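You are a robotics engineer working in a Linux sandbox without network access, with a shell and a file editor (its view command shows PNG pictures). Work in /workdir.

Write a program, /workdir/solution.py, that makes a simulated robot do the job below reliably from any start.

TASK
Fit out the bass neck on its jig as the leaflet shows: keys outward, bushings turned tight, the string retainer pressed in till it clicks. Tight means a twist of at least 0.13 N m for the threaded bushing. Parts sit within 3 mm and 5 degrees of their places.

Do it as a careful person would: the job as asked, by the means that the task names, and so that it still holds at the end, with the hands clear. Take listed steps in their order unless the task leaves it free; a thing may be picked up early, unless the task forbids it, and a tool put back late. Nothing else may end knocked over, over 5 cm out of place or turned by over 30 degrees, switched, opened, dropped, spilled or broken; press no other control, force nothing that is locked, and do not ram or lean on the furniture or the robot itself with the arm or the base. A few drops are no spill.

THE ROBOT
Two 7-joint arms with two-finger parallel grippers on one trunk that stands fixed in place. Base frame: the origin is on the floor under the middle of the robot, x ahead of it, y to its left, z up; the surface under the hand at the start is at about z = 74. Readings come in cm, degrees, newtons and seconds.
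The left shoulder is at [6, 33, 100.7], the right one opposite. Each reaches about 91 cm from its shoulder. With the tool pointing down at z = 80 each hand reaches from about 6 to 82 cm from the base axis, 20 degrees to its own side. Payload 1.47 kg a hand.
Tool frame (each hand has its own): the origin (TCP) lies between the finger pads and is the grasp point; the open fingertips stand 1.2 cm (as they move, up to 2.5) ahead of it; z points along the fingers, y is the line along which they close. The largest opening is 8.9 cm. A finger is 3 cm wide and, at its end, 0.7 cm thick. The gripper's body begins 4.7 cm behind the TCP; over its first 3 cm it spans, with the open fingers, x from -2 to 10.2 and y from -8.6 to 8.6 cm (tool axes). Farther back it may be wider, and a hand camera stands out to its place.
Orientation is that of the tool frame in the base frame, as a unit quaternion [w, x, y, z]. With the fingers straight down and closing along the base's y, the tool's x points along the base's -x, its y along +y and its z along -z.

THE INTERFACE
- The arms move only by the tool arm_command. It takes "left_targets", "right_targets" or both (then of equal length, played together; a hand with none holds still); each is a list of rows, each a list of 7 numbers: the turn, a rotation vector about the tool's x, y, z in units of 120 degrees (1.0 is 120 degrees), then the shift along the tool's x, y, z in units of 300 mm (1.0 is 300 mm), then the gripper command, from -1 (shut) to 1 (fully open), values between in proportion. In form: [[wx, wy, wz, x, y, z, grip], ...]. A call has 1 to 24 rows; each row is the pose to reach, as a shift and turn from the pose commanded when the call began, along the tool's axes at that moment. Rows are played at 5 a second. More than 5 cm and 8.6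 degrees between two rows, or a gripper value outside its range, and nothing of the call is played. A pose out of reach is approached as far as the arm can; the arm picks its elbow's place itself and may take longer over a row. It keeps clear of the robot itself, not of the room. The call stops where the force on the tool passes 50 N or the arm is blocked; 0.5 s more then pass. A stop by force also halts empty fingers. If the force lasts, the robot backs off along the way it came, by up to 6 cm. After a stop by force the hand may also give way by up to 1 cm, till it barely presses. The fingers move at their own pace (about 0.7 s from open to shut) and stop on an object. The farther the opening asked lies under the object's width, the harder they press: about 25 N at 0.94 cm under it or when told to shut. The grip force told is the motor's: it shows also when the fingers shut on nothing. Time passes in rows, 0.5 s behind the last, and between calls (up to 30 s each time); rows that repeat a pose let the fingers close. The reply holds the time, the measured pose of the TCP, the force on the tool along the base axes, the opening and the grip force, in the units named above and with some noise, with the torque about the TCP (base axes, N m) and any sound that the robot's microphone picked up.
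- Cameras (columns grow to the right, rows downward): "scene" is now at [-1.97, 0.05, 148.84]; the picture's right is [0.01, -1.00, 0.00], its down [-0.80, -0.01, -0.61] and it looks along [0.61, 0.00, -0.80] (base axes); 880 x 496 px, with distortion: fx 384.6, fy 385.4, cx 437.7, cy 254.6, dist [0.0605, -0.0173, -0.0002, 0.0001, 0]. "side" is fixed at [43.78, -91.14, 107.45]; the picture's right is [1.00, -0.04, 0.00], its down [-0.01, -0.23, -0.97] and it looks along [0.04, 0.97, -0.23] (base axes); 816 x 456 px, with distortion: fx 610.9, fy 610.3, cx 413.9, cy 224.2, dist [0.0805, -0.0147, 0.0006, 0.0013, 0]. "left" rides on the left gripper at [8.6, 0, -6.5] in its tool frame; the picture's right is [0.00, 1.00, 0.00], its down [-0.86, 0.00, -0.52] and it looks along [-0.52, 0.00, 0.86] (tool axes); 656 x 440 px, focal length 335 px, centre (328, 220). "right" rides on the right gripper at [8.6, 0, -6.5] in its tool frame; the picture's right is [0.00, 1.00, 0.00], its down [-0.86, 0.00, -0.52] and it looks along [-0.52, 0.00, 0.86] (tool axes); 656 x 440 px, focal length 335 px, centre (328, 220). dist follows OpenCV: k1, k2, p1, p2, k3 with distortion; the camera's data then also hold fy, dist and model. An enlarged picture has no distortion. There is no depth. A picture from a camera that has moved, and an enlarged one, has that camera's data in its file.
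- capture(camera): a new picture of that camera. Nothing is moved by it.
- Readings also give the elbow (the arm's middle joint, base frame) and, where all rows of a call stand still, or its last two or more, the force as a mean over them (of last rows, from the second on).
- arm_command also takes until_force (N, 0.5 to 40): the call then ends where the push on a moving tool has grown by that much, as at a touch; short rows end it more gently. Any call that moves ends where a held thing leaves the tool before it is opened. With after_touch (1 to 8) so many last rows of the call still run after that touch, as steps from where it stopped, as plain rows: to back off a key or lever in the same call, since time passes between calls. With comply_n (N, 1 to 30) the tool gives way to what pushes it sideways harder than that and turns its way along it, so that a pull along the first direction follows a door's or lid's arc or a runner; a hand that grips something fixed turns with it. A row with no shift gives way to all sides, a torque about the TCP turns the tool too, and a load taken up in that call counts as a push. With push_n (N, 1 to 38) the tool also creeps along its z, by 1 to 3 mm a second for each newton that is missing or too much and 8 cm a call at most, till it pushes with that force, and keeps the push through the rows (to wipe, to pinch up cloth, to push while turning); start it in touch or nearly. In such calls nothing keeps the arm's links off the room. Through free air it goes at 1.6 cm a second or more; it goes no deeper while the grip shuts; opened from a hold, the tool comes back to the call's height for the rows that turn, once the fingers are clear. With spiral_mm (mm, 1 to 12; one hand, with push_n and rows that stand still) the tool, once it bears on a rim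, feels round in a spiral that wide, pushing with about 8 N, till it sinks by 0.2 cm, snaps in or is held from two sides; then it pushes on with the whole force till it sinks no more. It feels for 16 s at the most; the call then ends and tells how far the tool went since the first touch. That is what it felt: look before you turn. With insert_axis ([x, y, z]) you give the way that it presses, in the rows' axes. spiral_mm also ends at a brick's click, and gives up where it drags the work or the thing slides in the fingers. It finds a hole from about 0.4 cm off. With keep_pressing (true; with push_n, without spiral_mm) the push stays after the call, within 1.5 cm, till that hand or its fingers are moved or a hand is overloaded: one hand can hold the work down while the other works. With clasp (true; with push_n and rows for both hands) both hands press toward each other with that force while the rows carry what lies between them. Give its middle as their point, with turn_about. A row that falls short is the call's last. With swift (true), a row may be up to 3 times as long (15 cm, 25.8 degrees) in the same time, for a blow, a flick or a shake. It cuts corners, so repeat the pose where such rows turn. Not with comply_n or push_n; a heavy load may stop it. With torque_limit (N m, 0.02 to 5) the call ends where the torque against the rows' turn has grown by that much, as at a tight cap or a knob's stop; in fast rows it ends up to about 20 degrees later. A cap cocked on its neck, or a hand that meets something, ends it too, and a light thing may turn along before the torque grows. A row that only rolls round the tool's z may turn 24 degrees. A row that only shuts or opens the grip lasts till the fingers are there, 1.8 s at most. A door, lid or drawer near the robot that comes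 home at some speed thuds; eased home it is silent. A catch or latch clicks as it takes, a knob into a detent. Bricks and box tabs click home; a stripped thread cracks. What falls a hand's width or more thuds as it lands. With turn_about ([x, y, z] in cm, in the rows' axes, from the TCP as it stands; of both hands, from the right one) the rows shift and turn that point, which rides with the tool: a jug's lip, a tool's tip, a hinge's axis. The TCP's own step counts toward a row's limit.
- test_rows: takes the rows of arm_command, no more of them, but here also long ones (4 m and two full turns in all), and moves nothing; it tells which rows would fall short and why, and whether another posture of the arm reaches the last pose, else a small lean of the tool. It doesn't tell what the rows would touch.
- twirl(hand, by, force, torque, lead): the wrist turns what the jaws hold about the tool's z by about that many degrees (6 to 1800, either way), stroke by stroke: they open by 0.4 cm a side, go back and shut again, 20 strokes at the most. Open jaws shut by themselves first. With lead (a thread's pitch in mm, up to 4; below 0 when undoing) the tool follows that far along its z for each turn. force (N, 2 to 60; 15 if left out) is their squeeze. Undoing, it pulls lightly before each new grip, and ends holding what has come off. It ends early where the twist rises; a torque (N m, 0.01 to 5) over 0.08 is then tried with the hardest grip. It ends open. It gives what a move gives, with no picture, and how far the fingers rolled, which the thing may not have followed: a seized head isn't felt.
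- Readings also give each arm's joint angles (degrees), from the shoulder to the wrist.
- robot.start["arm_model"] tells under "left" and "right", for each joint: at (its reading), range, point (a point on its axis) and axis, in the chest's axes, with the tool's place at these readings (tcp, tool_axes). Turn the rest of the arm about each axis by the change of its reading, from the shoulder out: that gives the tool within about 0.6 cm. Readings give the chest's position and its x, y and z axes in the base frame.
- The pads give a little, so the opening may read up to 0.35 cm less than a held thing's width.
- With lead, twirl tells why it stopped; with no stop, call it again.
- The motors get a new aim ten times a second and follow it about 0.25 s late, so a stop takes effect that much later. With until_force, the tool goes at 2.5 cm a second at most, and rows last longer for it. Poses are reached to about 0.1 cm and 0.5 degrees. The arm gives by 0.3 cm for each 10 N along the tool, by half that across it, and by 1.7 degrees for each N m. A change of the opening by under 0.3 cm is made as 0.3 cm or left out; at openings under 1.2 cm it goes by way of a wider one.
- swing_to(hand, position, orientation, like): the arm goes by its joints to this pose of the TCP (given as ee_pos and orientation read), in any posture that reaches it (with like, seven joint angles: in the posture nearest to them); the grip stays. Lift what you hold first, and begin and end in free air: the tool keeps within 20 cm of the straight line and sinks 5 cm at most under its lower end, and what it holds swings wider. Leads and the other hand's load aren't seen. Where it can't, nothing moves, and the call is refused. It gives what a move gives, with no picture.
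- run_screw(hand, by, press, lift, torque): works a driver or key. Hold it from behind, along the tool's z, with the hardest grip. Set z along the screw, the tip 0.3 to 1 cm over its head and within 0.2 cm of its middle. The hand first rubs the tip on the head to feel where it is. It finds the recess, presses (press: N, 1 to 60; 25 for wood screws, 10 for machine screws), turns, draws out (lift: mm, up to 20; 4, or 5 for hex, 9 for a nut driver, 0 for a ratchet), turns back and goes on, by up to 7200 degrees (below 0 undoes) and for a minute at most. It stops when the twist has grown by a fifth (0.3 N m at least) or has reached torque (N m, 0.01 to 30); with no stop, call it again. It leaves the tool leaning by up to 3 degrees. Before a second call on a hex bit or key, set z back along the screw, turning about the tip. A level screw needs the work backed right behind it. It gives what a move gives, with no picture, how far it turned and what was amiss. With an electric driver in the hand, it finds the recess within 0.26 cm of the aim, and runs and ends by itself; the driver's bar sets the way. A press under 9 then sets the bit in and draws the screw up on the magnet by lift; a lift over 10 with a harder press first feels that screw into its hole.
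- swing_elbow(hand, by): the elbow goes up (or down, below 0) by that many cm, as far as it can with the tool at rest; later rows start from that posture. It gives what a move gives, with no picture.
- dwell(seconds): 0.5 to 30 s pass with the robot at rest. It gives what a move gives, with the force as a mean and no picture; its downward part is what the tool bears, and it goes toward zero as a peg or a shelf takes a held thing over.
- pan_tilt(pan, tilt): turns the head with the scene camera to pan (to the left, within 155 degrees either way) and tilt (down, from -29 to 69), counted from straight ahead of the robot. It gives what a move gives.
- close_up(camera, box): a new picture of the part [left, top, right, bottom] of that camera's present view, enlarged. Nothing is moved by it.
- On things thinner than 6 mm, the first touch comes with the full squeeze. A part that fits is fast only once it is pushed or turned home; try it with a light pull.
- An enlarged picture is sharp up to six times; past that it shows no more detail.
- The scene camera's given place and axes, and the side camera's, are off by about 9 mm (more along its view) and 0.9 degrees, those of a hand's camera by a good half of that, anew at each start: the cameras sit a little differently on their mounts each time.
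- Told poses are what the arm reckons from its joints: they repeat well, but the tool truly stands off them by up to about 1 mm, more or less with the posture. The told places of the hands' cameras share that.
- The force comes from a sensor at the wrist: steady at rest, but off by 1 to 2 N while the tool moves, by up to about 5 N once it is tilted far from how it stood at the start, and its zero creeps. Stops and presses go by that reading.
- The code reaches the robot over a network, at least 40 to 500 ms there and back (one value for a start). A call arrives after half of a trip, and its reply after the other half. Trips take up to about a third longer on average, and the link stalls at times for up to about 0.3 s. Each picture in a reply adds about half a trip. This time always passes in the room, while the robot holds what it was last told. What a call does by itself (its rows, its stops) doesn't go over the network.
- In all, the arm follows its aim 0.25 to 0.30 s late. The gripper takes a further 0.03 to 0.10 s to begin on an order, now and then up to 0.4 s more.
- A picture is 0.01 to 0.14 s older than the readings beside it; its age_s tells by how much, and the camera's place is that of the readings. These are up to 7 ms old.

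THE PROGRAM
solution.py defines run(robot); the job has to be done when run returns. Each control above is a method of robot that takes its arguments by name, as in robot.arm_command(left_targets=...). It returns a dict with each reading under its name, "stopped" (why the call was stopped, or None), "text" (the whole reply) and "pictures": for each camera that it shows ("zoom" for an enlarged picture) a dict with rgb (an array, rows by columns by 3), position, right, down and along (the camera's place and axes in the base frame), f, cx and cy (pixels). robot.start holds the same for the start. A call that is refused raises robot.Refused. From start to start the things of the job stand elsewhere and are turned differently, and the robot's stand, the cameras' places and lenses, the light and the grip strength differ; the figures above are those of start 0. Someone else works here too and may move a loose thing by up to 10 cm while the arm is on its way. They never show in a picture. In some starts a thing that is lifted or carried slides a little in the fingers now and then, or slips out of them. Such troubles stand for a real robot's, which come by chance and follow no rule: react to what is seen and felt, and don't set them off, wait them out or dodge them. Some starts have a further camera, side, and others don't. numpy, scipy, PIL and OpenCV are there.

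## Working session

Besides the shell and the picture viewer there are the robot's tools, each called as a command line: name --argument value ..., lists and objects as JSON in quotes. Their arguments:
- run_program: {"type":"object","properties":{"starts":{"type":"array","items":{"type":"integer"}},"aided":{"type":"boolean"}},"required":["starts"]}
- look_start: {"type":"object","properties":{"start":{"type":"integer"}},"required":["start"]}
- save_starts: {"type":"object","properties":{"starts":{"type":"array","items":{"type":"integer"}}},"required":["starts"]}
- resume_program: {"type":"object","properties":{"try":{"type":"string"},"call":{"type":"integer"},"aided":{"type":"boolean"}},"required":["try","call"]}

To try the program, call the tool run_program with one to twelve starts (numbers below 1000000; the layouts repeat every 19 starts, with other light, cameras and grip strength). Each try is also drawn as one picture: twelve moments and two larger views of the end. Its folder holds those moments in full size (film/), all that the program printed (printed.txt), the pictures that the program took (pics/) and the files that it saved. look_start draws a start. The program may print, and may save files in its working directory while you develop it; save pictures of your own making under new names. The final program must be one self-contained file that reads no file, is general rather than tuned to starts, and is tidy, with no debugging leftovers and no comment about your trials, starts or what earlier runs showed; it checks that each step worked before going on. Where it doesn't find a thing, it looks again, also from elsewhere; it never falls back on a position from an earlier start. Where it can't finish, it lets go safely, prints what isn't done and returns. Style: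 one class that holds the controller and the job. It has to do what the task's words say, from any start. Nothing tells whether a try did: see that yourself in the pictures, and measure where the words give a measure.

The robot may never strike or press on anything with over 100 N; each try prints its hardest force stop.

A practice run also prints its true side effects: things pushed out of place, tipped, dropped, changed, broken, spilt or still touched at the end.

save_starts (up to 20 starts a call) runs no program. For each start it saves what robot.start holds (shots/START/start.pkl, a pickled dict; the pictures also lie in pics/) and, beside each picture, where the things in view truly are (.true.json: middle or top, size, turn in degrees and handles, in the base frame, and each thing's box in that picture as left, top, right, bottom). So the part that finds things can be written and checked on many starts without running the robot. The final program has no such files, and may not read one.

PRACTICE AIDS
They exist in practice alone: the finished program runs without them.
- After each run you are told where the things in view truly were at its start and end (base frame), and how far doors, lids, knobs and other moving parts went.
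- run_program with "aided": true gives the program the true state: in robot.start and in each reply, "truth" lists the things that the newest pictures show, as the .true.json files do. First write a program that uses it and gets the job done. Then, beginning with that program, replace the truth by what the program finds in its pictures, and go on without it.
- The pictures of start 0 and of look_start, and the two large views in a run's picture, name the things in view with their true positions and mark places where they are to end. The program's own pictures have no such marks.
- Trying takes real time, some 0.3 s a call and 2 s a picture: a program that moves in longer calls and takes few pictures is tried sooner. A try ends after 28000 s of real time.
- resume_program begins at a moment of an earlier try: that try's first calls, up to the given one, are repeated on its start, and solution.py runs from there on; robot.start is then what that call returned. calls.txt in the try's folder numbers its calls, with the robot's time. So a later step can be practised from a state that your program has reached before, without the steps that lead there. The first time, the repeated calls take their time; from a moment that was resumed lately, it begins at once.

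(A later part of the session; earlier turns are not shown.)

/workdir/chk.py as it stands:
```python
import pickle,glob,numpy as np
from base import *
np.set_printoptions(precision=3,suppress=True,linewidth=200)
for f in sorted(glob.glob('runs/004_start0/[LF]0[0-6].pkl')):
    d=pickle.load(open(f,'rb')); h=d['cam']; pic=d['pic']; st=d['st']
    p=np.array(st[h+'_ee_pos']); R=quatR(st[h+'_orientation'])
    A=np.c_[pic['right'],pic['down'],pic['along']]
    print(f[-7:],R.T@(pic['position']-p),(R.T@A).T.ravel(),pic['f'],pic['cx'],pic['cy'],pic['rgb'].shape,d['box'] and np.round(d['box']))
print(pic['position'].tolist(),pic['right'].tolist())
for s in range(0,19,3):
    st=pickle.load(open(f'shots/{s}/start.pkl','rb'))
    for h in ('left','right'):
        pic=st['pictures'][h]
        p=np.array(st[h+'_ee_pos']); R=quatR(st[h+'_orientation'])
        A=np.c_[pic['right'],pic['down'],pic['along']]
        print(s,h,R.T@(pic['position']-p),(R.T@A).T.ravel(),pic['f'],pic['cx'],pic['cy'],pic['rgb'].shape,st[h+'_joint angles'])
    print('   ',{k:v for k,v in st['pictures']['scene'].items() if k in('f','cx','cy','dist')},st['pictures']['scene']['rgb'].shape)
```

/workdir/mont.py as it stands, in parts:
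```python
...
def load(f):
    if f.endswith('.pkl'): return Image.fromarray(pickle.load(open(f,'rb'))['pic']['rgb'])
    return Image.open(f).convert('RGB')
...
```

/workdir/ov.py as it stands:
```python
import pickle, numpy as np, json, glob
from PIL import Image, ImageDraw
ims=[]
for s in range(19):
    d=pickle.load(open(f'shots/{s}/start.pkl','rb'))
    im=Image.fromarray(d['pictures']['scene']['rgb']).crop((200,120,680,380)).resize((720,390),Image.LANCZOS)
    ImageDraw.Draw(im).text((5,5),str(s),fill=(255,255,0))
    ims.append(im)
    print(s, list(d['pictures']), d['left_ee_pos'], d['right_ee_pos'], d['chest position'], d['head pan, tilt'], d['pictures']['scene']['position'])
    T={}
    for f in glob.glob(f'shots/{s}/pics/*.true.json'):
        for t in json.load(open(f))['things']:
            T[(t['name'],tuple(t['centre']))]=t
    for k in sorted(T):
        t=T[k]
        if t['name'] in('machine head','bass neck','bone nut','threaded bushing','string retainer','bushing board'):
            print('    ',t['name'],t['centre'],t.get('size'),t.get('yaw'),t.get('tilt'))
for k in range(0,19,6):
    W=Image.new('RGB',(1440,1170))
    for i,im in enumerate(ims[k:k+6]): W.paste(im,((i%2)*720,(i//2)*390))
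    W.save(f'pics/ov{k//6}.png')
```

View /tmp/a.png

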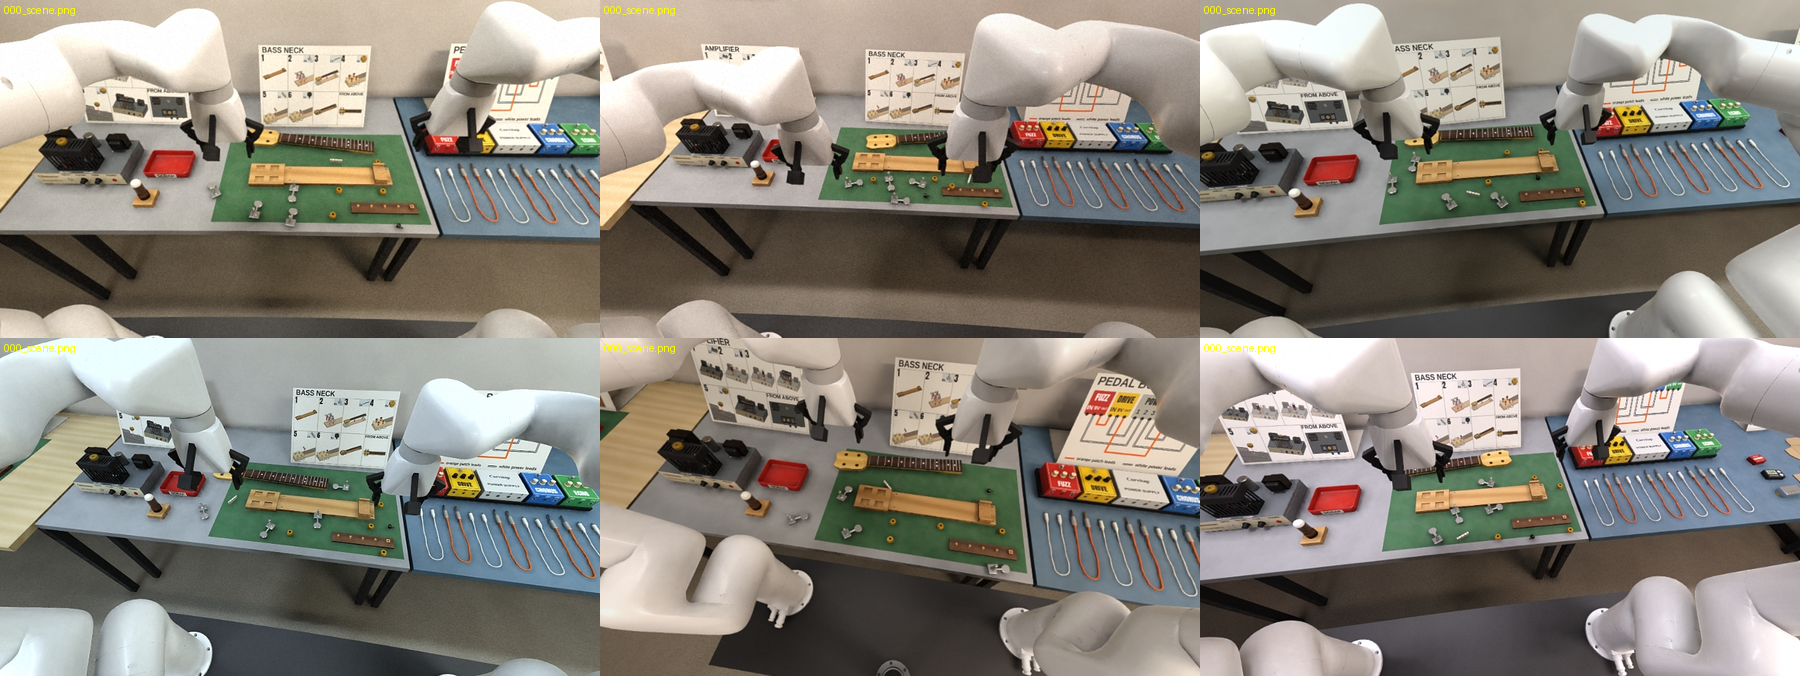

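```bash
mkdir -p /workdir/src /workdir/dev && cd /workdir && mv t?.py t10.py e.py chk.py ov.py dev/ 2>/dev/null
cat > src/a_geometry.py <<'EOF'
"""Fit out a bass neck on its jig: machine heads, neck, bushings, nut and string retainer.

Lengths are in cm, angles in degrees, and poses are 4 x 4 matrices. Every part has a small edge
model. The hand cameras are calibrated on the jig, parts are found by matching their models to
the pictures, and each part is measured again in the fingers before it is put in.
"""
from types import SimpleNamespace

import cv2
import numpy as np
from numpy.linalg import inv, norm
from scipy import fft
from scipy.spatial import ConvexHull
from scipy.spatial.transform import Rotation

TABLE = 74.0
HANDS = ("left", "right")
SIDE = {"left": 1, "right": -1}


# ---------------------------------------------------------------------------------- poses

def pose(x=0.0, y=0.0, z=0.0, yaw=0.0, pitch=0.0, roll=0.0):
    result = np.eye(4)
    result[:3, :3] = Rotation.from_euler("ZYX", [yaw, pitch, roll], degrees=True).as_matrix()
    result[:3, 3] = x, y, z
    return result


def step(vector):
    """The pose given by a shift and a rotation vector."""
    result = np.eye(4)
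    result[:3, :3] = cv2.Rodrigues(np.radians(np.asarray(vector[3:], float)))[0]
    result[:3, 3] = vector[:3]
    return result


def between(a, b):
    """The shift and rotation vector that lead from pose a to pose b, in the axes of a."""
    change = inv(a) @ b
    return np.r_[change[:3, 3], Rotation.from_matrix(change[:3, :3]).as_rotvec(degrees=True)]


def apply(frame, points):
    return np.asarray(points, float) @ frame[:3, :3].T + frame[:3, 3]


def moved(frame, x=0.0, y=0.0, z=0.0):
    """The pose shifted along the base axes."""
    result = frame.copy()
    result[:3, 3] += x, y, z
    return result


def at_height(frame, z):
    return moved(frame, z=z - frame[2, 3])


def downward(x, y, z, yaw):
    """A tool pose with the fingers down; at yaw 0 the camera is on the robot's side."""
    return pose(x, y, z, yaw, pitch=180)


def yaw_of(frame):
    return np.degrees(np.arctan2(-frame[0, 1], frame[1, 1]))


def wrap(angle, period=360):
    return (angle + period / 2) % period - period / 2


def angle(a, b):
    return np.degrees(np.arccos(np.clip(np.dot(a, b) / norm(a) / norm(b), -1, 1)))


def apart(a, b):
    """The level distance of two poses."""
    return norm(a[:2, 3] - b[:2, 3])


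EOF
cat > src/b_shapes.py <<'EOF'
# --------------------------------------------------------------------------------- shapes

def circle(radius, x=0.0, y=0.0, count=24):
    turn = np.arange(count) * 2 * np.pi / count
    return np.c_[x + radius * np.sin(turn), y + radius * np.cos(turn)]


def hexagon(across_flats):
    return circle(across_flats / np.sqrt(3), count=6)


def rectangle(length, width, x=0.0, y=0.0):
    return np.array([[-1, -1], [1, -1], [1, 1], [-1, 1]]) * [length / 2, width / 2] + [x, y]


def level(outline, *heights):
    """The corners of an outline at each of the heights."""
    return np.vstack([np.c_[outline, np.full(len(outline), z)] for z in heights])


def make_shape(solids, loops=(), lines=(), spacing=0.25):
    """Sample the edges of convex solids, and of loops and lines drawn on their top faces."""
    edges, planes = [], []
    for corners in solids:
        hull = ConvexHull(corners)
        planes.append(np.unique(hull.equations.round(4), axis=0))
        for face, neighbours in enumerate(hull.neighbors):
            for corner, other in enumerate(neighbours):
                normals = hull.equations[[face, other], :3]
                if face < other and angle(*normals) > 2:
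                    edges.append((*corners[np.delete(hull.simplices[face], corner)], *normals))
    up = np.array([0.0, 0.0, 1.0])
    for loop in loops:
        edges += [(a, b, up, up) for a, b in zip(loop, np.roll(loop, -1, axis=0))]
    for line in lines:
        edges += [(a, b, up, up) for a, b in zip(line[:-1], line[1:])]
    samples = []
    for a, b, first, second in edges:
        a, b = np.array(a, float), np.array(b, float)
        count = int(np.ceil(norm(b - a) / spacing))
        crisp = not 1 < angle(first, second) < 40
        samples += [(*(a + (b - a) * (i + 0.5) / count), *(b - a) / norm(b - a), *first, *second,
                     crisp, norm(b - a) / count) for i in range(count)]
    samples = np.array(samples)
    return SimpleNamespace(points=samples[:, 0:3], tangents=samples[:, 3:6], planes=planes,
                           normals=samples[:, 6:12].reshape(-1, 2, 3), crisp=samples[:, 12] > 0,
                           lengths=samples[:, 13], corners=np.vstack(solids))


# The jig and the neck have their origin amid the four pockets or holes, with x toward the heel.
POSTS = [(-2.5, -2.5), (-2.5, 2.5), (2.5, -2.5), (2.5, 2.5)]
PLATE_TOP, POCKET_FLOOR = 1.7, 1.2
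BODY_TOP, POST_TOP = 1.4, 4.8
HEADSTOCK_TOP, FRETBOARD_TOP = 1.47, 2.1
NECK_SEAT = POCKET_FLOOR + BODY_TOP
NUT_SLOT, RETAINER_HOLE = 7.16, 4.9


def jig_shape():
    solids = [level(rectangle(11.97, 9.18), 0, PLATE_TOP), level(rectangle(37.2, 7.54, 24.4), 0, 1.2),
              *(level(rectangle(3.96, 0.7, 39, y), 1.2, 3.45) for y in (-3.43, 3.43))]
    pockets = [level(rectangle(3.08, 2.48, x, y), PLATE_TOP) for x, y in POSTS]
    screws = [level(circle(0.33, x, y, 12), 1.3) for x in (7.9, 42.02) for y in (-2.78, 2.78)]
    return make_shape(solids, pockets + screws, spacing=0.4)


def neck_shape():
    frets = 7.47 + 53.3 * (1 - 2 ** (-np.arange(19) / 12))
    board = np.array([(7.5, -2.14), (43, -2.75), (43, 2.75), (7.5, 2.14)])
    half = np.array([(-5.9, 0), (-6.4, 2.7), (-3.8, 4.25), (4, 3.9), (6, 2.2), (7.5, 2.14)])
    solids = [level(board, 0.6, FRETBOARD_TOP), level(rectangle(0.5, 4.28, 6.56), 1.3, FRETBOARD_TOP)]
    holes = [level(circle(0.71, x, y, 20), HEADSTOCK_TOP) for x, y in POSTS]
    holes.append(level(circle(0.19, RETAINER_HOLE, 0, 10), HEADSTOCK_TOP))
    dots = [level(circle(0.31, frets[n - 1:n + 1].mean(), y, 10), FRETBOARD_TOP)
            for n, y in ((3, 0), (5, 0), (7, 0), (9, 0), (12, -0.9), (12, 0.9), (15, 0), (17, 0))]
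    wires = [[(x + side, -1.9, 2.15), (x + side, 1.9, 2.15)] for x in frets[1:] for side in (-0.11, 0.11)]
    rim = [level(half[:5] * [1, side], HEADSTOCK_TOP) for side in (-1, 1)]
    return make_shape(solids, holes + dots, wires + rim, spacing=0.6)


def head_shape():
    """A machine head: origin under the post, key along -y."""
    turn = np.arange(28) * 2 * np.pi / 28
    key = np.c_[(1.19 - 0.45 * np.cos(turn)) * np.sin(turn),
                -4.40 - 1.09 * np.cos(turn) + 0.26 * np.cos(2 * turn)]
    rim = (key - [0, -4.15]) * 1.12 + [0, -4.15]
    shaft = level(circle(0.23, 0, 0.8, 12), -3.0, -1.2)[:, [0, 2, 1]]
    return make_shape([level(rectangle(2.97, 2.38), 0, BODY_TOP - 0.02), level(circle(0.66), BODY_TOP, 1.8),
                       np.r_[level(circle(0.45), 1.8, 4.7), level(circle(0.35), POST_TOP)],
                       shaft, np.r_[level(key, 0.36, 1.24), level(rim, 0.6, 1.0)]])


def bushing_shape():
    """A bushing: origin under the barrel, two flats facing x."""
    return make_shape([level(circle(0.6), 0, 0.6), level(circle(0.99), 0.6, 0.78),
                       np.r_[level(hexagon(1.7), 0.78, 1.52), level(hexagon(1.57), 1.6)]],
                      [level(hexagon(0.835), 1.6)], spacing=0.2)


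def nut_shape():
    marks = [[(-0.25, y + side, 1.2), (0.25, y + side, 1.2)]
             for y in (-1.65, -0.55, 0.55, 1.65) for side in (-0.13, 0.13)]
    return make_shape([level(rectangle(0.6, 4.4), 0, 1.2)], lines=marks, spacing=0.2)


def retainer_shape():
    """The string retainer: origin in the middle of its head, pin along -z."""
    return make_shape([np.r_[level(circle(0.8), -0.3, 0.3), level(circle(0.7), -0.4, 0.4)],
                       level(circle(0.5), -0.7, -0.4), level(circle(0.2, count=12), -1.6, -0.7)],
                      spacing=0.12)


SHAPES = {"jig": jig_shape(), "neck": neck_shape(), "head": head_shape(), "bushing": bushing_shape(),
          "nut": nut_shape(), "retainer": retainer_shape(),
          "board": make_shape([level(rectangle(21, 4), 0, 0.8)], spacing=0.5)}

CAMERA_MOUNT = pose(8.63, 0, -6.48, pitch=-31.15) @ pose(yaw=90)


def tip_ahead(opening):
    """How far the fingertips stand ahead of the TCP."""
    return np.interp(opening, [0, 1.07, 2.2, 3.6, 5.28, 7.08, 8.87], [2.45, 2.5, 2.48, 2.39, 2.2, 1.79, 1.2])


def hand_boxes(opening):
    """The hand as boxes (low corner, high corner) in the tool frame, the fingers first."""
    tip, inner = tip_ahead(opening), opening / 2
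    boxes = []
    for thickness, near, far in ((0.75, 0, 2), (1.3, 2, 3.5), (3.0, 3.5, 5), (4.2, 5, 8)):
        boxes += [[(-1.5, inner, tip - far), (1.5, inner + thickness, tip - near)],
                  [(-1.5, -inner - thickness, tip - far), (1.5, -inner, tip - near)]]
    return np.array(boxes + [[(-2, -5, -12), (10.5, 5, -4.7)]])


def box_planes(low, high):
    return np.c_[np.r_[np.eye(3), -np.eye(3)], np.r_[-np.asarray(high), low]]


EOF
cat > src/c_vision.py <<'EOF'
# --------------------------------------------------------------------------------- vision

def project(view, points):
    """Pixels of points given in the camera's axes."""
    return view.f * points[..., :2] / np.maximum(points[..., 2:], 0.5) + view.centre


def screened(points, eye, solids, margin):
    """Which points lie in or behind convex solids, grown by the margin, as seen from the eye."""
    hidden = np.zeros(len(points), bool)
    for planes in solids:
        outside = points @ planes[:, :3].T + planes[:, 3] - margin
        rate = (eye - points) @ planes[:, :3].T + 1e-9
        crossing = -outside / rate
        enter = np.where(rate < 0, crossing, 0).max(axis=1)
        hidden |= np.maximum(enter, 0) < np.where(rate > 0, crossing, 1).min(axis=1)
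    return hidden


def outline_from(shape, eye):
    """Which edge samples show from the eye, given in the shape's axes."""
    facing = np.einsum("nkj,nj->nk", shape.normals, eye - shape.points) > 0
    shown = (facing[:, 0] != facing[:, 1]) | (facing.all(axis=1) & shape.crisp)
    shown[shown] = ~screened(shape.points[shown], eye, shape.planes, -0.02)
    return shown


def in_sight(view, points, others=()):
    """Which points (base axes) lie in the picture, clear of the fingers and of other things."""
    pixels = project(view, apply(inv(view.camera), points))
    seen = (pixels > 6).all(axis=1) & (pixels < np.array(view.rgb.shape[1::-1]) - 6).all(axis=1)
    for frame, solids, margin in [(view.tool, view.fingers, 0.12), *others]:
        local = inv(frame)
        seen[seen] = ~screened(apply(local, points[seen]), apply(local, view.camera[:3, 3]), solids, margin)
    return seen


def find_edges(view, pixels, tangents, reach):
    """Search across each edge sample: the edge's offset, normal and strength, in pixels."""
    normals = tangents[:, ::-1] * [-1, 1]
    offsets = np.arange(-reach - 1.0, reach + 2.0)
    grid = (pixels[:, None, None] + normals[:, None, None] * offsets[:, None, None]
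            + tangents[:, None, None] * np.array([-2.0, 0.0, 2.0])[:, None])
    grid = grid.astype(np.float32).reshape(len(pixels), -1, 2)
    profile = cv2.remap(view.soft, grid, None, cv2.INTER_LINEAR, borderMode=cv2.BORDER_REPLICATE)
    slope = norm(np.gradient(profile.reshape(len(pixels), -1, 3, 3).mean(axis=2), axis=1), axis=2)
    middle = slope[:, 1:-1]
    peaks = middle * (middle >= slope[:, :-2]) * (middle >= slope[:, 2:])
    merit = np.sqrt(peaks) * np.exp(-(offsets[1:-1] / reach) ** 2)
    best, index = merit.argmax(axis=1) + 1, np.arange(len(pixels))
    before, peak, after = (slope[index, best + i] for i in (-1, 0, 1))
    fraction = np.clip(0.5 * (before - after) / (before - 2 * peak + after - 1e-9), -1, 1)
    strength = np.clip((peak - 0.08) / 0.25, 0, 1) * (merit.max(axis=1) > 0)
    return offsets[best] + fraction, normals, strength


def align(views, shape, placing, spread, reach, others=()):
    """Fit parameters to the edges in the views.

    placing(parameters, view) gives the shape's pose in the base frame as that view sees it, spread
    is each parameter's expected size and reach the farthest that an edge may be off, in cm.
    Returns the parameters and the share of the model's edges that the pictures bear out.
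    """
    spread = np.asarray(spread, float)
    values, support = np.zeros(len(spread)), 0.0
    for distance in [*np.geomspace(reach, 0.06, 6), 0.06]:
        errors, slopes, weights, lengths, scales = [], [], [], [], []
        for view in views:
            frame = placing(values, view)
            shown = outline_from(shape, apply(inv(frame), view.camera[:3, 3]))
            shown[shown] = in_sight(view, apply(frame, shape.points[shown]), others)
            if shown.sum() < 6:
                continue
            points, to_camera = shape.points[shown], inv(view.camera)
            pixels = project(view, apply(to_camera @ frame, points))
            tangents = project(view, apply(to_camera @ frame, points + 0.01 * shape.tangents[shown])) - pixels
            tangents /= norm(tangents, axis=1, keepdims=True) + 1e-9
            scale = view.f / np.median(apply(to_camera @ frame, points)[:, 2])
            search = int(max(2, round(distance * scale)))
            offsets, normals, strength = find_edges(view, pixels, tangents, search)
            shifted = [project(view, apply(to_camera @ placing(values + change, view), points)) - pixels
                       for change in 1e-2 * np.eye(len(values))]
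            errors.append(offsets)
            slopes.append(100 * np.einsum("knj,nj->nk", np.array(shifted), normals))
            lengths.append(shape.lengths[shown])
            weights.append(strength * lengths[-1] / 0.25)
            scales.append(np.full(len(points), max(0.7, search / 4)))
        if not errors:
            return values, 0.0
        errors, slopes, weights, lengths, scales = map(np.concatenate, (errors, slopes, weights, lengths, scales))
        change = np.zeros(len(values))
        for _ in range(8):
            trust = weights / (scales ** 2 + (errors - slopes @ change) ** 2)
            change = np.linalg.solve(slopes.T @ (slopes * trust[:, None]) + np.diag(spread ** -2),
                                     slopes.T @ (trust * errors) - values / spread ** 2)
        values = values + change
        support = 0.25 * np.sum(weights * (np.abs(errors - slopes @ change) < 2 * scales)) / lengths.sum()
    return values, support


ON_TABLE = (1, 1, 0, 0, 0, 10)


def refine(views, kind, frame, spread=ON_TABLE, reach=0.3, others=(), axes=None):
    """Fit a thing's pose to the views. The spread applies along the axes given, else the base's."""
    free = np.flatnonzero(spread)
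    pivot = moved(np.eye(4), *frame[:3, 3]) if axes is None else axes
    rest = inv(pivot) @ frame

    def placing(values, _=None):
        vector = np.zeros(6)
        vector[free] = values
        return pivot @ step(vector) @ rest

    values, support = align(views, SHAPES[kind], placing, np.asarray(spread)[free], reach, others)
    return placing(values), support


def overhead(view, low, size, z, pitch):
    """The view redrawn on a level grid (rows along x, columns along y), and where it is valid."""
    x, y = np.meshgrid(low[0] + pitch * np.arange(size[0]), low[1] + pitch * np.arange(size[1]), indexing="ij")
    points = np.dstack([x, y, np.full_like(x, z)])
    local = apply(inv(view.camera), points)
    image = cv2.remap(view.soft, project(view, local).astype(np.float32), None, cv2.INTER_LINEAR,
                      borderMode=cv2.BORDER_REPLICATE)
    coarse = points[::4, ::4]
    valid = in_sight(view, coarse.reshape(-1, 3)).reshape(coarse.shape[:2]).astype(np.float32)
    valid = cv2.resize(cv2.erode(valid, np.ones((3, 3))), size[::-1])
    return image, valid * (local[..., 2] / norm(local, axis=2)) ** 2 / norm(local, axis=2)


def edge_field(views, low, size, z, pitch):
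    """Edge directions on a level grid as complex numbers at twice the angle, averaged over views."""
    total, weight = np.zeros(size, np.complex64), np.full(size, 1e-4, np.float32)
    for view in views:
        image, valid = overhead(view, low, size, z, pitch)
        slope = cv2.Sobel(image, -1, 0, 1, scale=1 / 8) + 1j * cv2.Sobel(image, -1, 1, 0, scale=1 / 8)
        field = (slope ** 2).sum(axis=2)
        total += valid * field / (np.abs(field) + 0.04)
        weight += valid
    field = total / weight
    return cv2.GaussianBlur(field.real, (0, 0), 0.7) + 1j * cv2.GaussianBlur(field.imag, (0, 0), 0.7)


def match(views, kind, resting, low, high, yaws, count, extent=12.0, pitch=0.125):
    """The best poses of a thing that rests in the given way, by correlating its outline."""
    shape = SHAPES[kind]
    shown = outline_from(shape, apply(inv(resting), [0.1, 0.1, 500]))
    points, tangents = apply(resting, shape.points), shape.tangents @ resting[:3, :3].T
    shown &= (norm(points[:, :2], axis=1) < extent) & (np.abs(tangents[:, 2]) < 0.5)
    points, tangents, lengths = points[shown], tangents[shown], shape.lengths[shown]
    border = norm(points[:, :2], axis=1).max() + 0.5
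    origin = np.asarray(low, float) - border
    size = tuple(fft.next_fast_len(int(n)) for n in (np.asarray(high) + border - origin) / pitch)
    layers = np.round(points[:, 2] / 0.4)
    layers = [layers == n for n in np.unique(layers) if lengths[layers == n].sum() > 0.06 * lengths.sum()]
    spectra = [fft.fft2(edge_field(views, origin, size, points[layer, 2].mean(), pitch)) for layer in layers]
    best, best_yaw = np.full(size, -1.0), np.zeros(size)
    for yaw in yaws:
        turn = np.exp(1j * np.radians(yaw))
        places = (points[:, 0] + 1j * points[:, 1]) * turn / pitch
        values = -((tangents[:, 0] + 1j * tangents[:, 1]) * turn) ** 2 * lengths / lengths.sum()
        total = 0
        for layer, spectrum in zip(layers, spectra):
            template = np.zeros(size, np.complex64)
            cells = places[layer].real.round().astype(int), places[layer].imag.round().astype(int)
            np.add.at(template, cells, values[layer])
            total = total + spectrum * fft.fft2(template).conj()
        score = fft.ifft2(total).real
        best_yaw[score > best], best = yaw, np.maximum(best, score)
    x, y = np.meshgrid(*(origin[i] + pitch * np.arange(size[i]) for i in range(2)), indexing="ij")
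    best[(x < low[0]) | (x > high[0]) | (y < low[1]) | (y > high[1])] = -1
    found = []
    while len(found) < count and best.max() > 0:
        cell = np.unravel_index(best.argmax(), size)
        found.append((pose(x[cell], y[cell], 0, best_yaw[cell]) @ resting, best[cell]))
        best[np.hypot(x - x[cell], y - y[cell]) < 1.5] = -1
    return found


EOF
cat > src/d_motion.py <<'EOF'
# ------------------------------------------------------------------------- controller and job

class NeckFitter:
    """Drives both arms and does the job. A step that cannot be finished raises RuntimeError."""

    def __init__(self, robot):
        self.robot = robot
        self.state = dict(robot.start)
        self.aim = {hand: self.tool(hand) for hand in HANDS}
        self.opening = {hand: 8.88 for hand in HANDS}
        self.mount = {hand: CAMERA_MOUNT for hand in HANDS}
        self.jig = None
        self.things = []

    # ------------------------------------------------------------------------- readings

    def call(self, control, **arguments):
        reply = getattr(self.robot, control)(**arguments)
        self.state.update(reply)
        return reply

    def tool(self, hand):
        w, x, y, z = self.state[hand + "_orientation"]
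        return step([*self.state[hand + "_ee_pos"], *Rotation.from_quat([x, y, z, w]).as_rotvec(degrees=True)])

    def width(self, hand):
        return self.state[hand + "_width"]

    def force(self, hand):
        return np.array(self.state[hand + "_contact_force"])

    # ----------------------------------------------------------------------- kinematics

    def forward(self, hand, joints):
        """The tool's pose at these joint angles, and a point and the axis of each joint."""
        model = self.robot.start["arm_model"][hand]
        frame = np.eye(4)
        frame[:3] = np.c_[np.transpose(self.state["chest axes"]), self.state["chest position"]]
        points, axes = [], []
        for point, axis, turn in zip(model["point"], np.array(model["axis"]), joints - model["at"]):
            points.append(apply(frame, point))
            axes.append(frame[:3, :3] @ axis)
            joint = step([0, 0, 0, *axis / norm(axis) * turn])
            frame = frame @ moved(joint, *(point - apply(joint, point)))
        tool = np.eye(4)
        tool[:3] = np.c_[np.transpose(model["tool_axes"]), model["tcp"]]
        return frame @ tool, np.array(points), np.array(axes)

    def posture(self, hand, target):
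        """The elbow-up joint angles for a tool pose, or None where it is out of reach."""
        joints = np.array([0.0, 10, 0, 100, 0, 70, wrap(yaw_of(target) + 180)])
        for _ in range(40):
            tool, points, axes = self.forward(hand, joints)
            miss = between(tool, target)
            miss = np.r_[tool[:3, :3] @ miss[:3], 20 * tool[:3, :3] @ np.radians(miss[3:])]
            if norm(miss) < 0.05:
                joints[6] = wrap(joints[6])
                limits = np.array(self.robot.start["arm_model"][hand]["range"])
                inside = (joints > limits[:, 0] + 8).all() and (joints < limits[:, 1] - 8).all()
                return joints if inside and 36 < joints[3] < 165 else None
            jacobian = np.r_[np.cross(axes, tool[:3, 3] - points).T, 20 * axes.T]
            jacobian[:, 2] = 0
            change = np.degrees(jacobian.T @ np.linalg.solve(jacobian @ jacobian.T + 0.5 * np.eye(6), miss))
            joints += change * min(1, 20 / np.abs(change).max())
        return None

    # --------------------------------------------------------------------------- motion

    def send(self, hand, poses, **options):
        """Play tool poses as rows, and keep track of the pose that the arm is now told to hold."""
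        grip = float(np.clip(self.opening[hand] / 4.44 - 1, -1, 1))
        rows = [between(self.aim[hand], target) for target in poses]
        rows = [[*map(float, row[3:] / 120), *map(float, row[:3] / 30), grip] for row in rows]
        reply = self.call("arm_command", **{hand + "_targets": rows}, **options)
        miss = between(poses[-1], self.tool(hand))
        if reply["stopped"] or options or norm(miss[:3]) > 0.12 or norm(miss[3:]) > 0.8:
            self.aim[hand] = self.tool(hand)
        else:
            self.aim[hand] = poses[-1] @ step(0.25 * miss)
        return reply

    def move(self, hand, *targets, pace=4.0, **options):
        """Go along straight lines through the targets, pace cm to a row. False if stopped."""
        poses, start = [], self.aim[hand]
        for target in targets:
            change = between(start, target)
            count = int(np.ceil(max(norm(change[:3]) / pace, norm(change[3:]) / 8, 1e-3)))
            poses += [start @ step(change * (i + 1) / count) for i in range(count)]
            start = target
        poses.append(poses[-1])
        return not any(self.send(hand, poses[i:i + 24], **options)["stopped"] for i in range(0, len(poses), 24))

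    def grip(self, hand, opening):
        self.opening[hand] = opening
        self.send(hand, [self.aim[hand]] * 2)
        return self.width(hand)

    def swing(self, hand, target):
        """Take the empty hand to a pose in free air, in the elbow-up posture."""
        joints = self.posture(hand, target)
        if joints is None:
            raise RuntimeError(f"the {hand} hand cannot reach {target[:3, 3].round()}")
        x, y, z, w = Rotation.from_matrix(target[:3, :3]).as_quat()
        self.call("swing_to", hand=hand, position=target[:3, 3].tolist(),
                  orientation=[float(v) for v in (w, x, y, z)], like=joints.tolist())
        self.aim[hand] = self.tool(hand)

    def park(self, hand):
        self.swing(hand, downward(32, 42 * SIDE[hand], TABLE + 28, 120 * SIDE[hand]))

    # -------------------------------------------------------------------------- pictures

    def look(self, hand, point=None, span=None):
        """A picture from a hand camera, enlarged round a point so that it is span cm high."""
        if point is None:
            picture = self.call("capture", camera=hand)["pictures"][hand]
        else:
            x, y, depth = apply(inv(self.tool(hand) @ self.mount[hand]), point)
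            half = np.array([328, 220]) * np.clip(335 * span / depth / 440, 1 / 6, 1)
            middle = np.clip([328 + 335 * x / depth, 220 + 335 * y / depth], half, [656, 440] - half)
            box = [int(round(v)) for v in (*middle - half, *middle + half)]
            picture = self.call("close_up", camera=hand, box=box)["pictures"]["zoom"]
        axes = Rotation.from_matrix(np.c_[picture["right"], picture["down"], picture["along"]]).as_matrix()
        tool = self.tool(hand)
        tool[:3, :3] = axes @ CAMERA_MOUNT[:3, :3].T
        return SimpleNamespace(
            hand=hand, tool=tool, camera=tool @ self.mount[hand], rgb=picture["rgb"], f=picture["f"],
            centre=np.array([picture["cx"], picture["cy"]]) - 0.5,
            soft=cv2.GaussianBlur(np.sqrt(picture["rgb"].astype(np.float32)), (0, 0), 0.9),
            fingers=[box_planes(*box) for box in hand_boxes(self.width(hand))[:-1]])

    def look_down(self, hand, x, y, height=36.0):
        """A picture straight down from above a place on the table."""
        self.swing(hand, pose(x, y, TABLE + height, yaw=-90, roll=180) @ inv(CAMERA_MOUNT))
        return self.look(hand)

EOF
cat > dev/collect.py <<'EOF'

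import pickle, time
def run(robot):
    f = NeckFitter(robot)
    T = {(t['name'],tuple(t['centre'])):t for t in robot.start['truth']}
    PL=[(56.3,16),(58,10),(50,24),(62,13),(62,11),(58,17),(55,11),(71,16),(41,18),(53,11),(51,26),(61,14),(62,16),(60,24),(61,18),(51,12),(55,9),(50,15),(50,17)]
    NK=[(69,-11),(78.3,-4),(67,6),(74.4,-10),(77,-2),(74.6,8),(74.7,-3.5),(86.3,-6),(59,10),(67,0),(67,11),(78.3,-4),(78.5,3),(74,26),(76,-3),(66,2),(71,-3),(63,11),(67,-3)]
    nk=[t for t in T.values() if t['name']=='bass neck'][0]
    NY=[-92,-98,100,-86,-96,96,-85,-82,-85,-90,-95,83,-93,-93,-83,103,-94,-87,-85]
    k=np.argmin([np.hypot(a-nk['centre'][0],b-nk['centre'][1])+abs(y-nk['yaw']) for (a,b),y in zip(NK,NY)])
    px,py=PL[k]
    V={}
    def keep(n,v):
        V[n]=dict(vars(v)); del V[n]['soft']
        for t in f.state.get('truth',[]): T[(t['name'],tuple(t['centre']))]=t
    t0=time.time()
    f.park('right')
    keep('first',f.look_down('left',54,17))
    for i,(yaw,h,pitch) in enumerate([(200,15,8),(140,9,0),(80,14,-8),(20,9,0)]):
        f.swing('left',downward(px,py,TABLE+1.7,yaw)@pose(pitch=pitch)@pose(0.604*h-4.7,0,-h))
        keep('calL%d'%i,f.look('left',[px,py,TABLE+1.7],13))
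    keep('sL0',f.look_down('left',px-13,py+3))
    keep('sL1',f.look_down('left',px+6,py+3))
    f.park('left')
    for i,(yaw,h,pitch) in enumerate([(-200,15,8),(-140,9,0),(-80,14,-8),(-20,9,0)]):
        f.swing('right',downward(px,py-39,TABLE+2.5,yaw)@pose(pitch=pitch)@pose(0.604*h-4.7,0,-h))
        keep('calR%d'%i,f.look('right',[px,py-39,TABLE+2.5],13))
    keep('sR0',f.look_down('right',px-13,py-33))
    keep('sR1',f.look_down('right',px+6,py-33))
    print('t',time.time()-t0,f.state['time'])
    pickle.dump(dict(V=V,T=list(T.values()),k=k,plate=(px,py)),open('data.pkl','wb'))
EOF
cat > build.sh <<'EOF'
#!/bin/sh
# build.sh [dev files]: solution.py = src/*.py + the dev files given
cd /workdir; cat src/*.py "$@" > solution.py; cat src/*.py > lib.py; python3 -c "import solution"
EOF
chmod +x build.sh; ./build.sh dev/collect.py; python3 - <<'EOF'
import sys; sys.path.insert(0,'/workdir')
from lib import *
import pickle,time
np.set_printoptions(precision=2,suppress=True)
print(CAMERA_MOUNT, {k:len(s.points) for k,s in SHAPES.items()})
r=SimpleNamespace(start=pickle.load(open('/workdir/shots/0/start.pkl','rb')))
f=NeckFitter(r)
t=time.time()
for h in HANDS:
  for T in (downward(56,16,80,0),downward(56,16,80,90),downward(56,16,80,-90),downward(56,-16,80,180),downward(73,18,80,10),downward(22,-27,80,-10),downward(32, 42 * SIDE[h], TABLE + 28, 120 * SIDE[h]),pose(77, 19*SIDE[h], TABLE + 36, yaw=-90, roll=180) @ inv(CAMERA_MOUNT),pose(28, 19*SIDE[h], TABLE + 36, yaw=-90, roll=180) @ inv(CAMERA_MOUNT)):
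    print(h,T[:3,3],round(yaw_of(T)),f.posture(h,T))
print(time.time()-t)
EOF
```

```text
[[ 0.   -0.86 -0.52  8.63]
 [ 1.    0.    0.    0.  ]
 [ 0.   -0.52  0.86 -6.48]
 [ 0.    0.    0.    1.  ]] {'jig': 1004, 'neck': 814, 'head': 1046, 'bushing': 378, 'nut': 148, 'retainer': 696, 'board': 208}
left [56. 16. 80.] 0 [  18.82   24.11    0.    114.57   -0.01   41.31 -161.2 ]
left [56. 16. 80.] 90 [ 18.83  24.11   0.   114.57  -0.01  41.31 -71.19]
left [56. 16. 80.] -90 [ 18.82  24.13   0.   114.54  -0.01  41.32 108.8 ]
left [ 56. -16.  80.] 180 [44.47 59.46  0.   53.76 -0.   66.78 44.44]
left [73. 18. 80.] 10 [  12.67   54.94    0.     61.89   -0.     63.16 -157.36]
left [ 22. -27.  80.] -10 [  75.11   39.89    0.     88.36   -0.01   51.73 -114.92]
left [ 32.  42. 102.] 120 [-19.03 -40.93   0.   143.    -0.01  77.92 -79.05]
left [72.97 19.   99.99] -180 [ 13.14  21.07   0.    95.99 -12.43  33.07  21.73]
left [23.97 19.   99.99] -180 None
right [56. 16. 80.] 0 [  44.4    59.23    0.     54.14   -0.     66.61 -135.58]
right [56. 16. 80.] 90 [ 44.4   59.05   0.    54.48  -0.    66.44 134.42]
right [56. 16. 80.] -90 [ 44.4   59.03   0.    54.52  -0.    66.42 -45.58]
right [ 56. -16.  80.] 180 [ 18.74  24.03   0.   114.67  -0.01  41.28  18.76]
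right [73. 18. 80.] 10 None
right [ 22. -27.  80.] -10 None
right [ 32. -42. 102.] -120 [-19.17 -40.91   0.   142.98  -0.    77.93 -79.15]
right [ 72.97 -19.    99.99] -180 [ 13.05  20.97   0.    96.13 -12.4   33.02  21.68]
right [ 23.97 -19.    99.99] -180 None
0.06088447570800781
```

```bash
cd /workdir && python3 - <<'EOF'
import re
s=open('src/d_motion.py').read()
s=s.replace("36 < joints[3] < 165","joints[3] > 36")
s=s.replace('''        self.swing(hand, pose(x, y, TABLE + height, yaw=-90, roll=180) @ inv(CAMERA_MOUNT))
        return self.look(hand)
''','''        options = [pose(x, y, TABLE + height, yaw * SIDE[hand] + 90, roll=180) @ inv(CAMERA_MOUNT)
                   for yaw in (180, 135, 90, 45)]
        self.swing(hand, self.first_reachable(hand, options))
        return self.look(hand)
''')
s=s.replace('''    # --------------------------------------------------------------------------- motion
''','''    def first_reachable(self, hand, options):
        """The first of the poses that the hand reaches with its elbow in free air."""
        for target in options:
            joints = self.posture(hand, target)
            if joints is not None and joints[1] > -55 and joints[3] < 155:
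                return target
        raise RuntimeError(f"the {hand} hand cannot reach {options[0][:3, 3].round()}")

    # --------------------------------------------------------------------------- motion
''')
open('src/d_motion.py','w').write(s)
EOF
./build.sh dev/collect.py; python3 - <<'EOF'
import sys; sys.path.insert(0,'/workdir')
from lib import *
import pickle,time
np.set_printoptions(precision=2,suppress=True)
r=SimpleNamespace(start=pickle.load(open('/workdir/shots/0/start.pkl','rb')))
f=NeckFitter(r)
print(f.posture('right',downward(22,-27,80,-10)),f.posture('right',downward(22,-27,90,-60)))
for x in (28,33,37,42):
  for yaw in (180,135,90,45): print(x,yaw,f.posture('left',pose(x, 21, TABLE + 36, yaw + 90, roll=180) @ inv(CAMERA_MOUNT)))
EOF
```

```text
None None
28 180 [ 63.61 -81.38   0.   168.89 -28.18  78.88  65.77]
28 135 [  4.65 -91.71   0.   172.54  20.26  75.36 -41.37]
28 90 [ -11.22  -52.66    0.    156.06   30.65   84.25 -106.48]
28 45 [   0.15  -25.41    0.    136.9    21.5    91.49 -138.73]
33 180 [ 44.52 -71.97   0.   168.29 -24.12  62.54  51.72]
33 135 [  5.73 -73.98   0.   169.26  21.88  61.48 -45.86]
33 90 [  -8.18  -40.28    0.    149.83   31.6    77.47 -107.14]
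33 45 [   0.24  -15.3     0.    128.29   21.53   90.07 -139.2 ]
37 180 [ 34.85 -62.05   0.   165.99 -22.09  51.8   44.85]
37 135 [  6.05 -60.75   0.   165.16  24.03  52.94 -49.71]
37 90 [  -6.66  -31.11    0.    143.98   32.31   73.91 -107.74]
37 45 [   0.23   -7.56    0.    120.69   21.52   89.94 -139.27]
42 180 [ 26.99 -49.2    0.   161.34 -20.81  41.43  39.42]
42 135 [  6.15 -45.98   0.   158.57  27.05  45.53 -54.29]
42 90 [  -5.45  -20.57    0.    135.84   32.91   71.29 -108.09]
42 45 [   0.15    1.94    0.    110.17   21.5    90.91 -138.96]
```

```bash
cd /workdir && python3 - <<'EOF'
s=open('src/d_motion.py').read()
s=s.replace('''        joints = np.array([0.0, 10, 0, 100, 0, 70, wrap(yaw_of(target) + 180)])
''','''        x, y, _ = apply(target, [0, 0, -25]) - [6, 33 * SIDE[hand], 0]
        bearing = -np.degrees(np.arctan2(y, x))
        bend = np.interp(np.hypot(x, y), [15, 70], [160, 50])
        joints = np.array([bearing, 100 - 0.75 * bend, 0, bend, 0, 60, wrap(yaw_of(target) + bearing + 180)])
''')
open('src/d_motion.py','w').write(s)
EOF
./build.sh dev/collect.py; python3 - <<'EOF'
import sys; sys.path.insert(0,'/workdir')
from lib import *
import pickle,time
np.set_printoptions(precision=2,suppress=True)
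r=SimpleNamespace(start=pickle.load(open('/workdir/shots/0/start.pkl','rb')))
f=NeckFitter(r)
print(f.posture('right',downward(22,-27,80,-10)),f.posture('right',downward(22,-27,90,-60)),f.posture('right',downward(72,-10,80,-60)),f.posture('left',downward(29,40,80,60)))
EOF
```

```text
None None [  19.18   58.79    0.     54.95   -0.     66.25 -100.8 ] None
```

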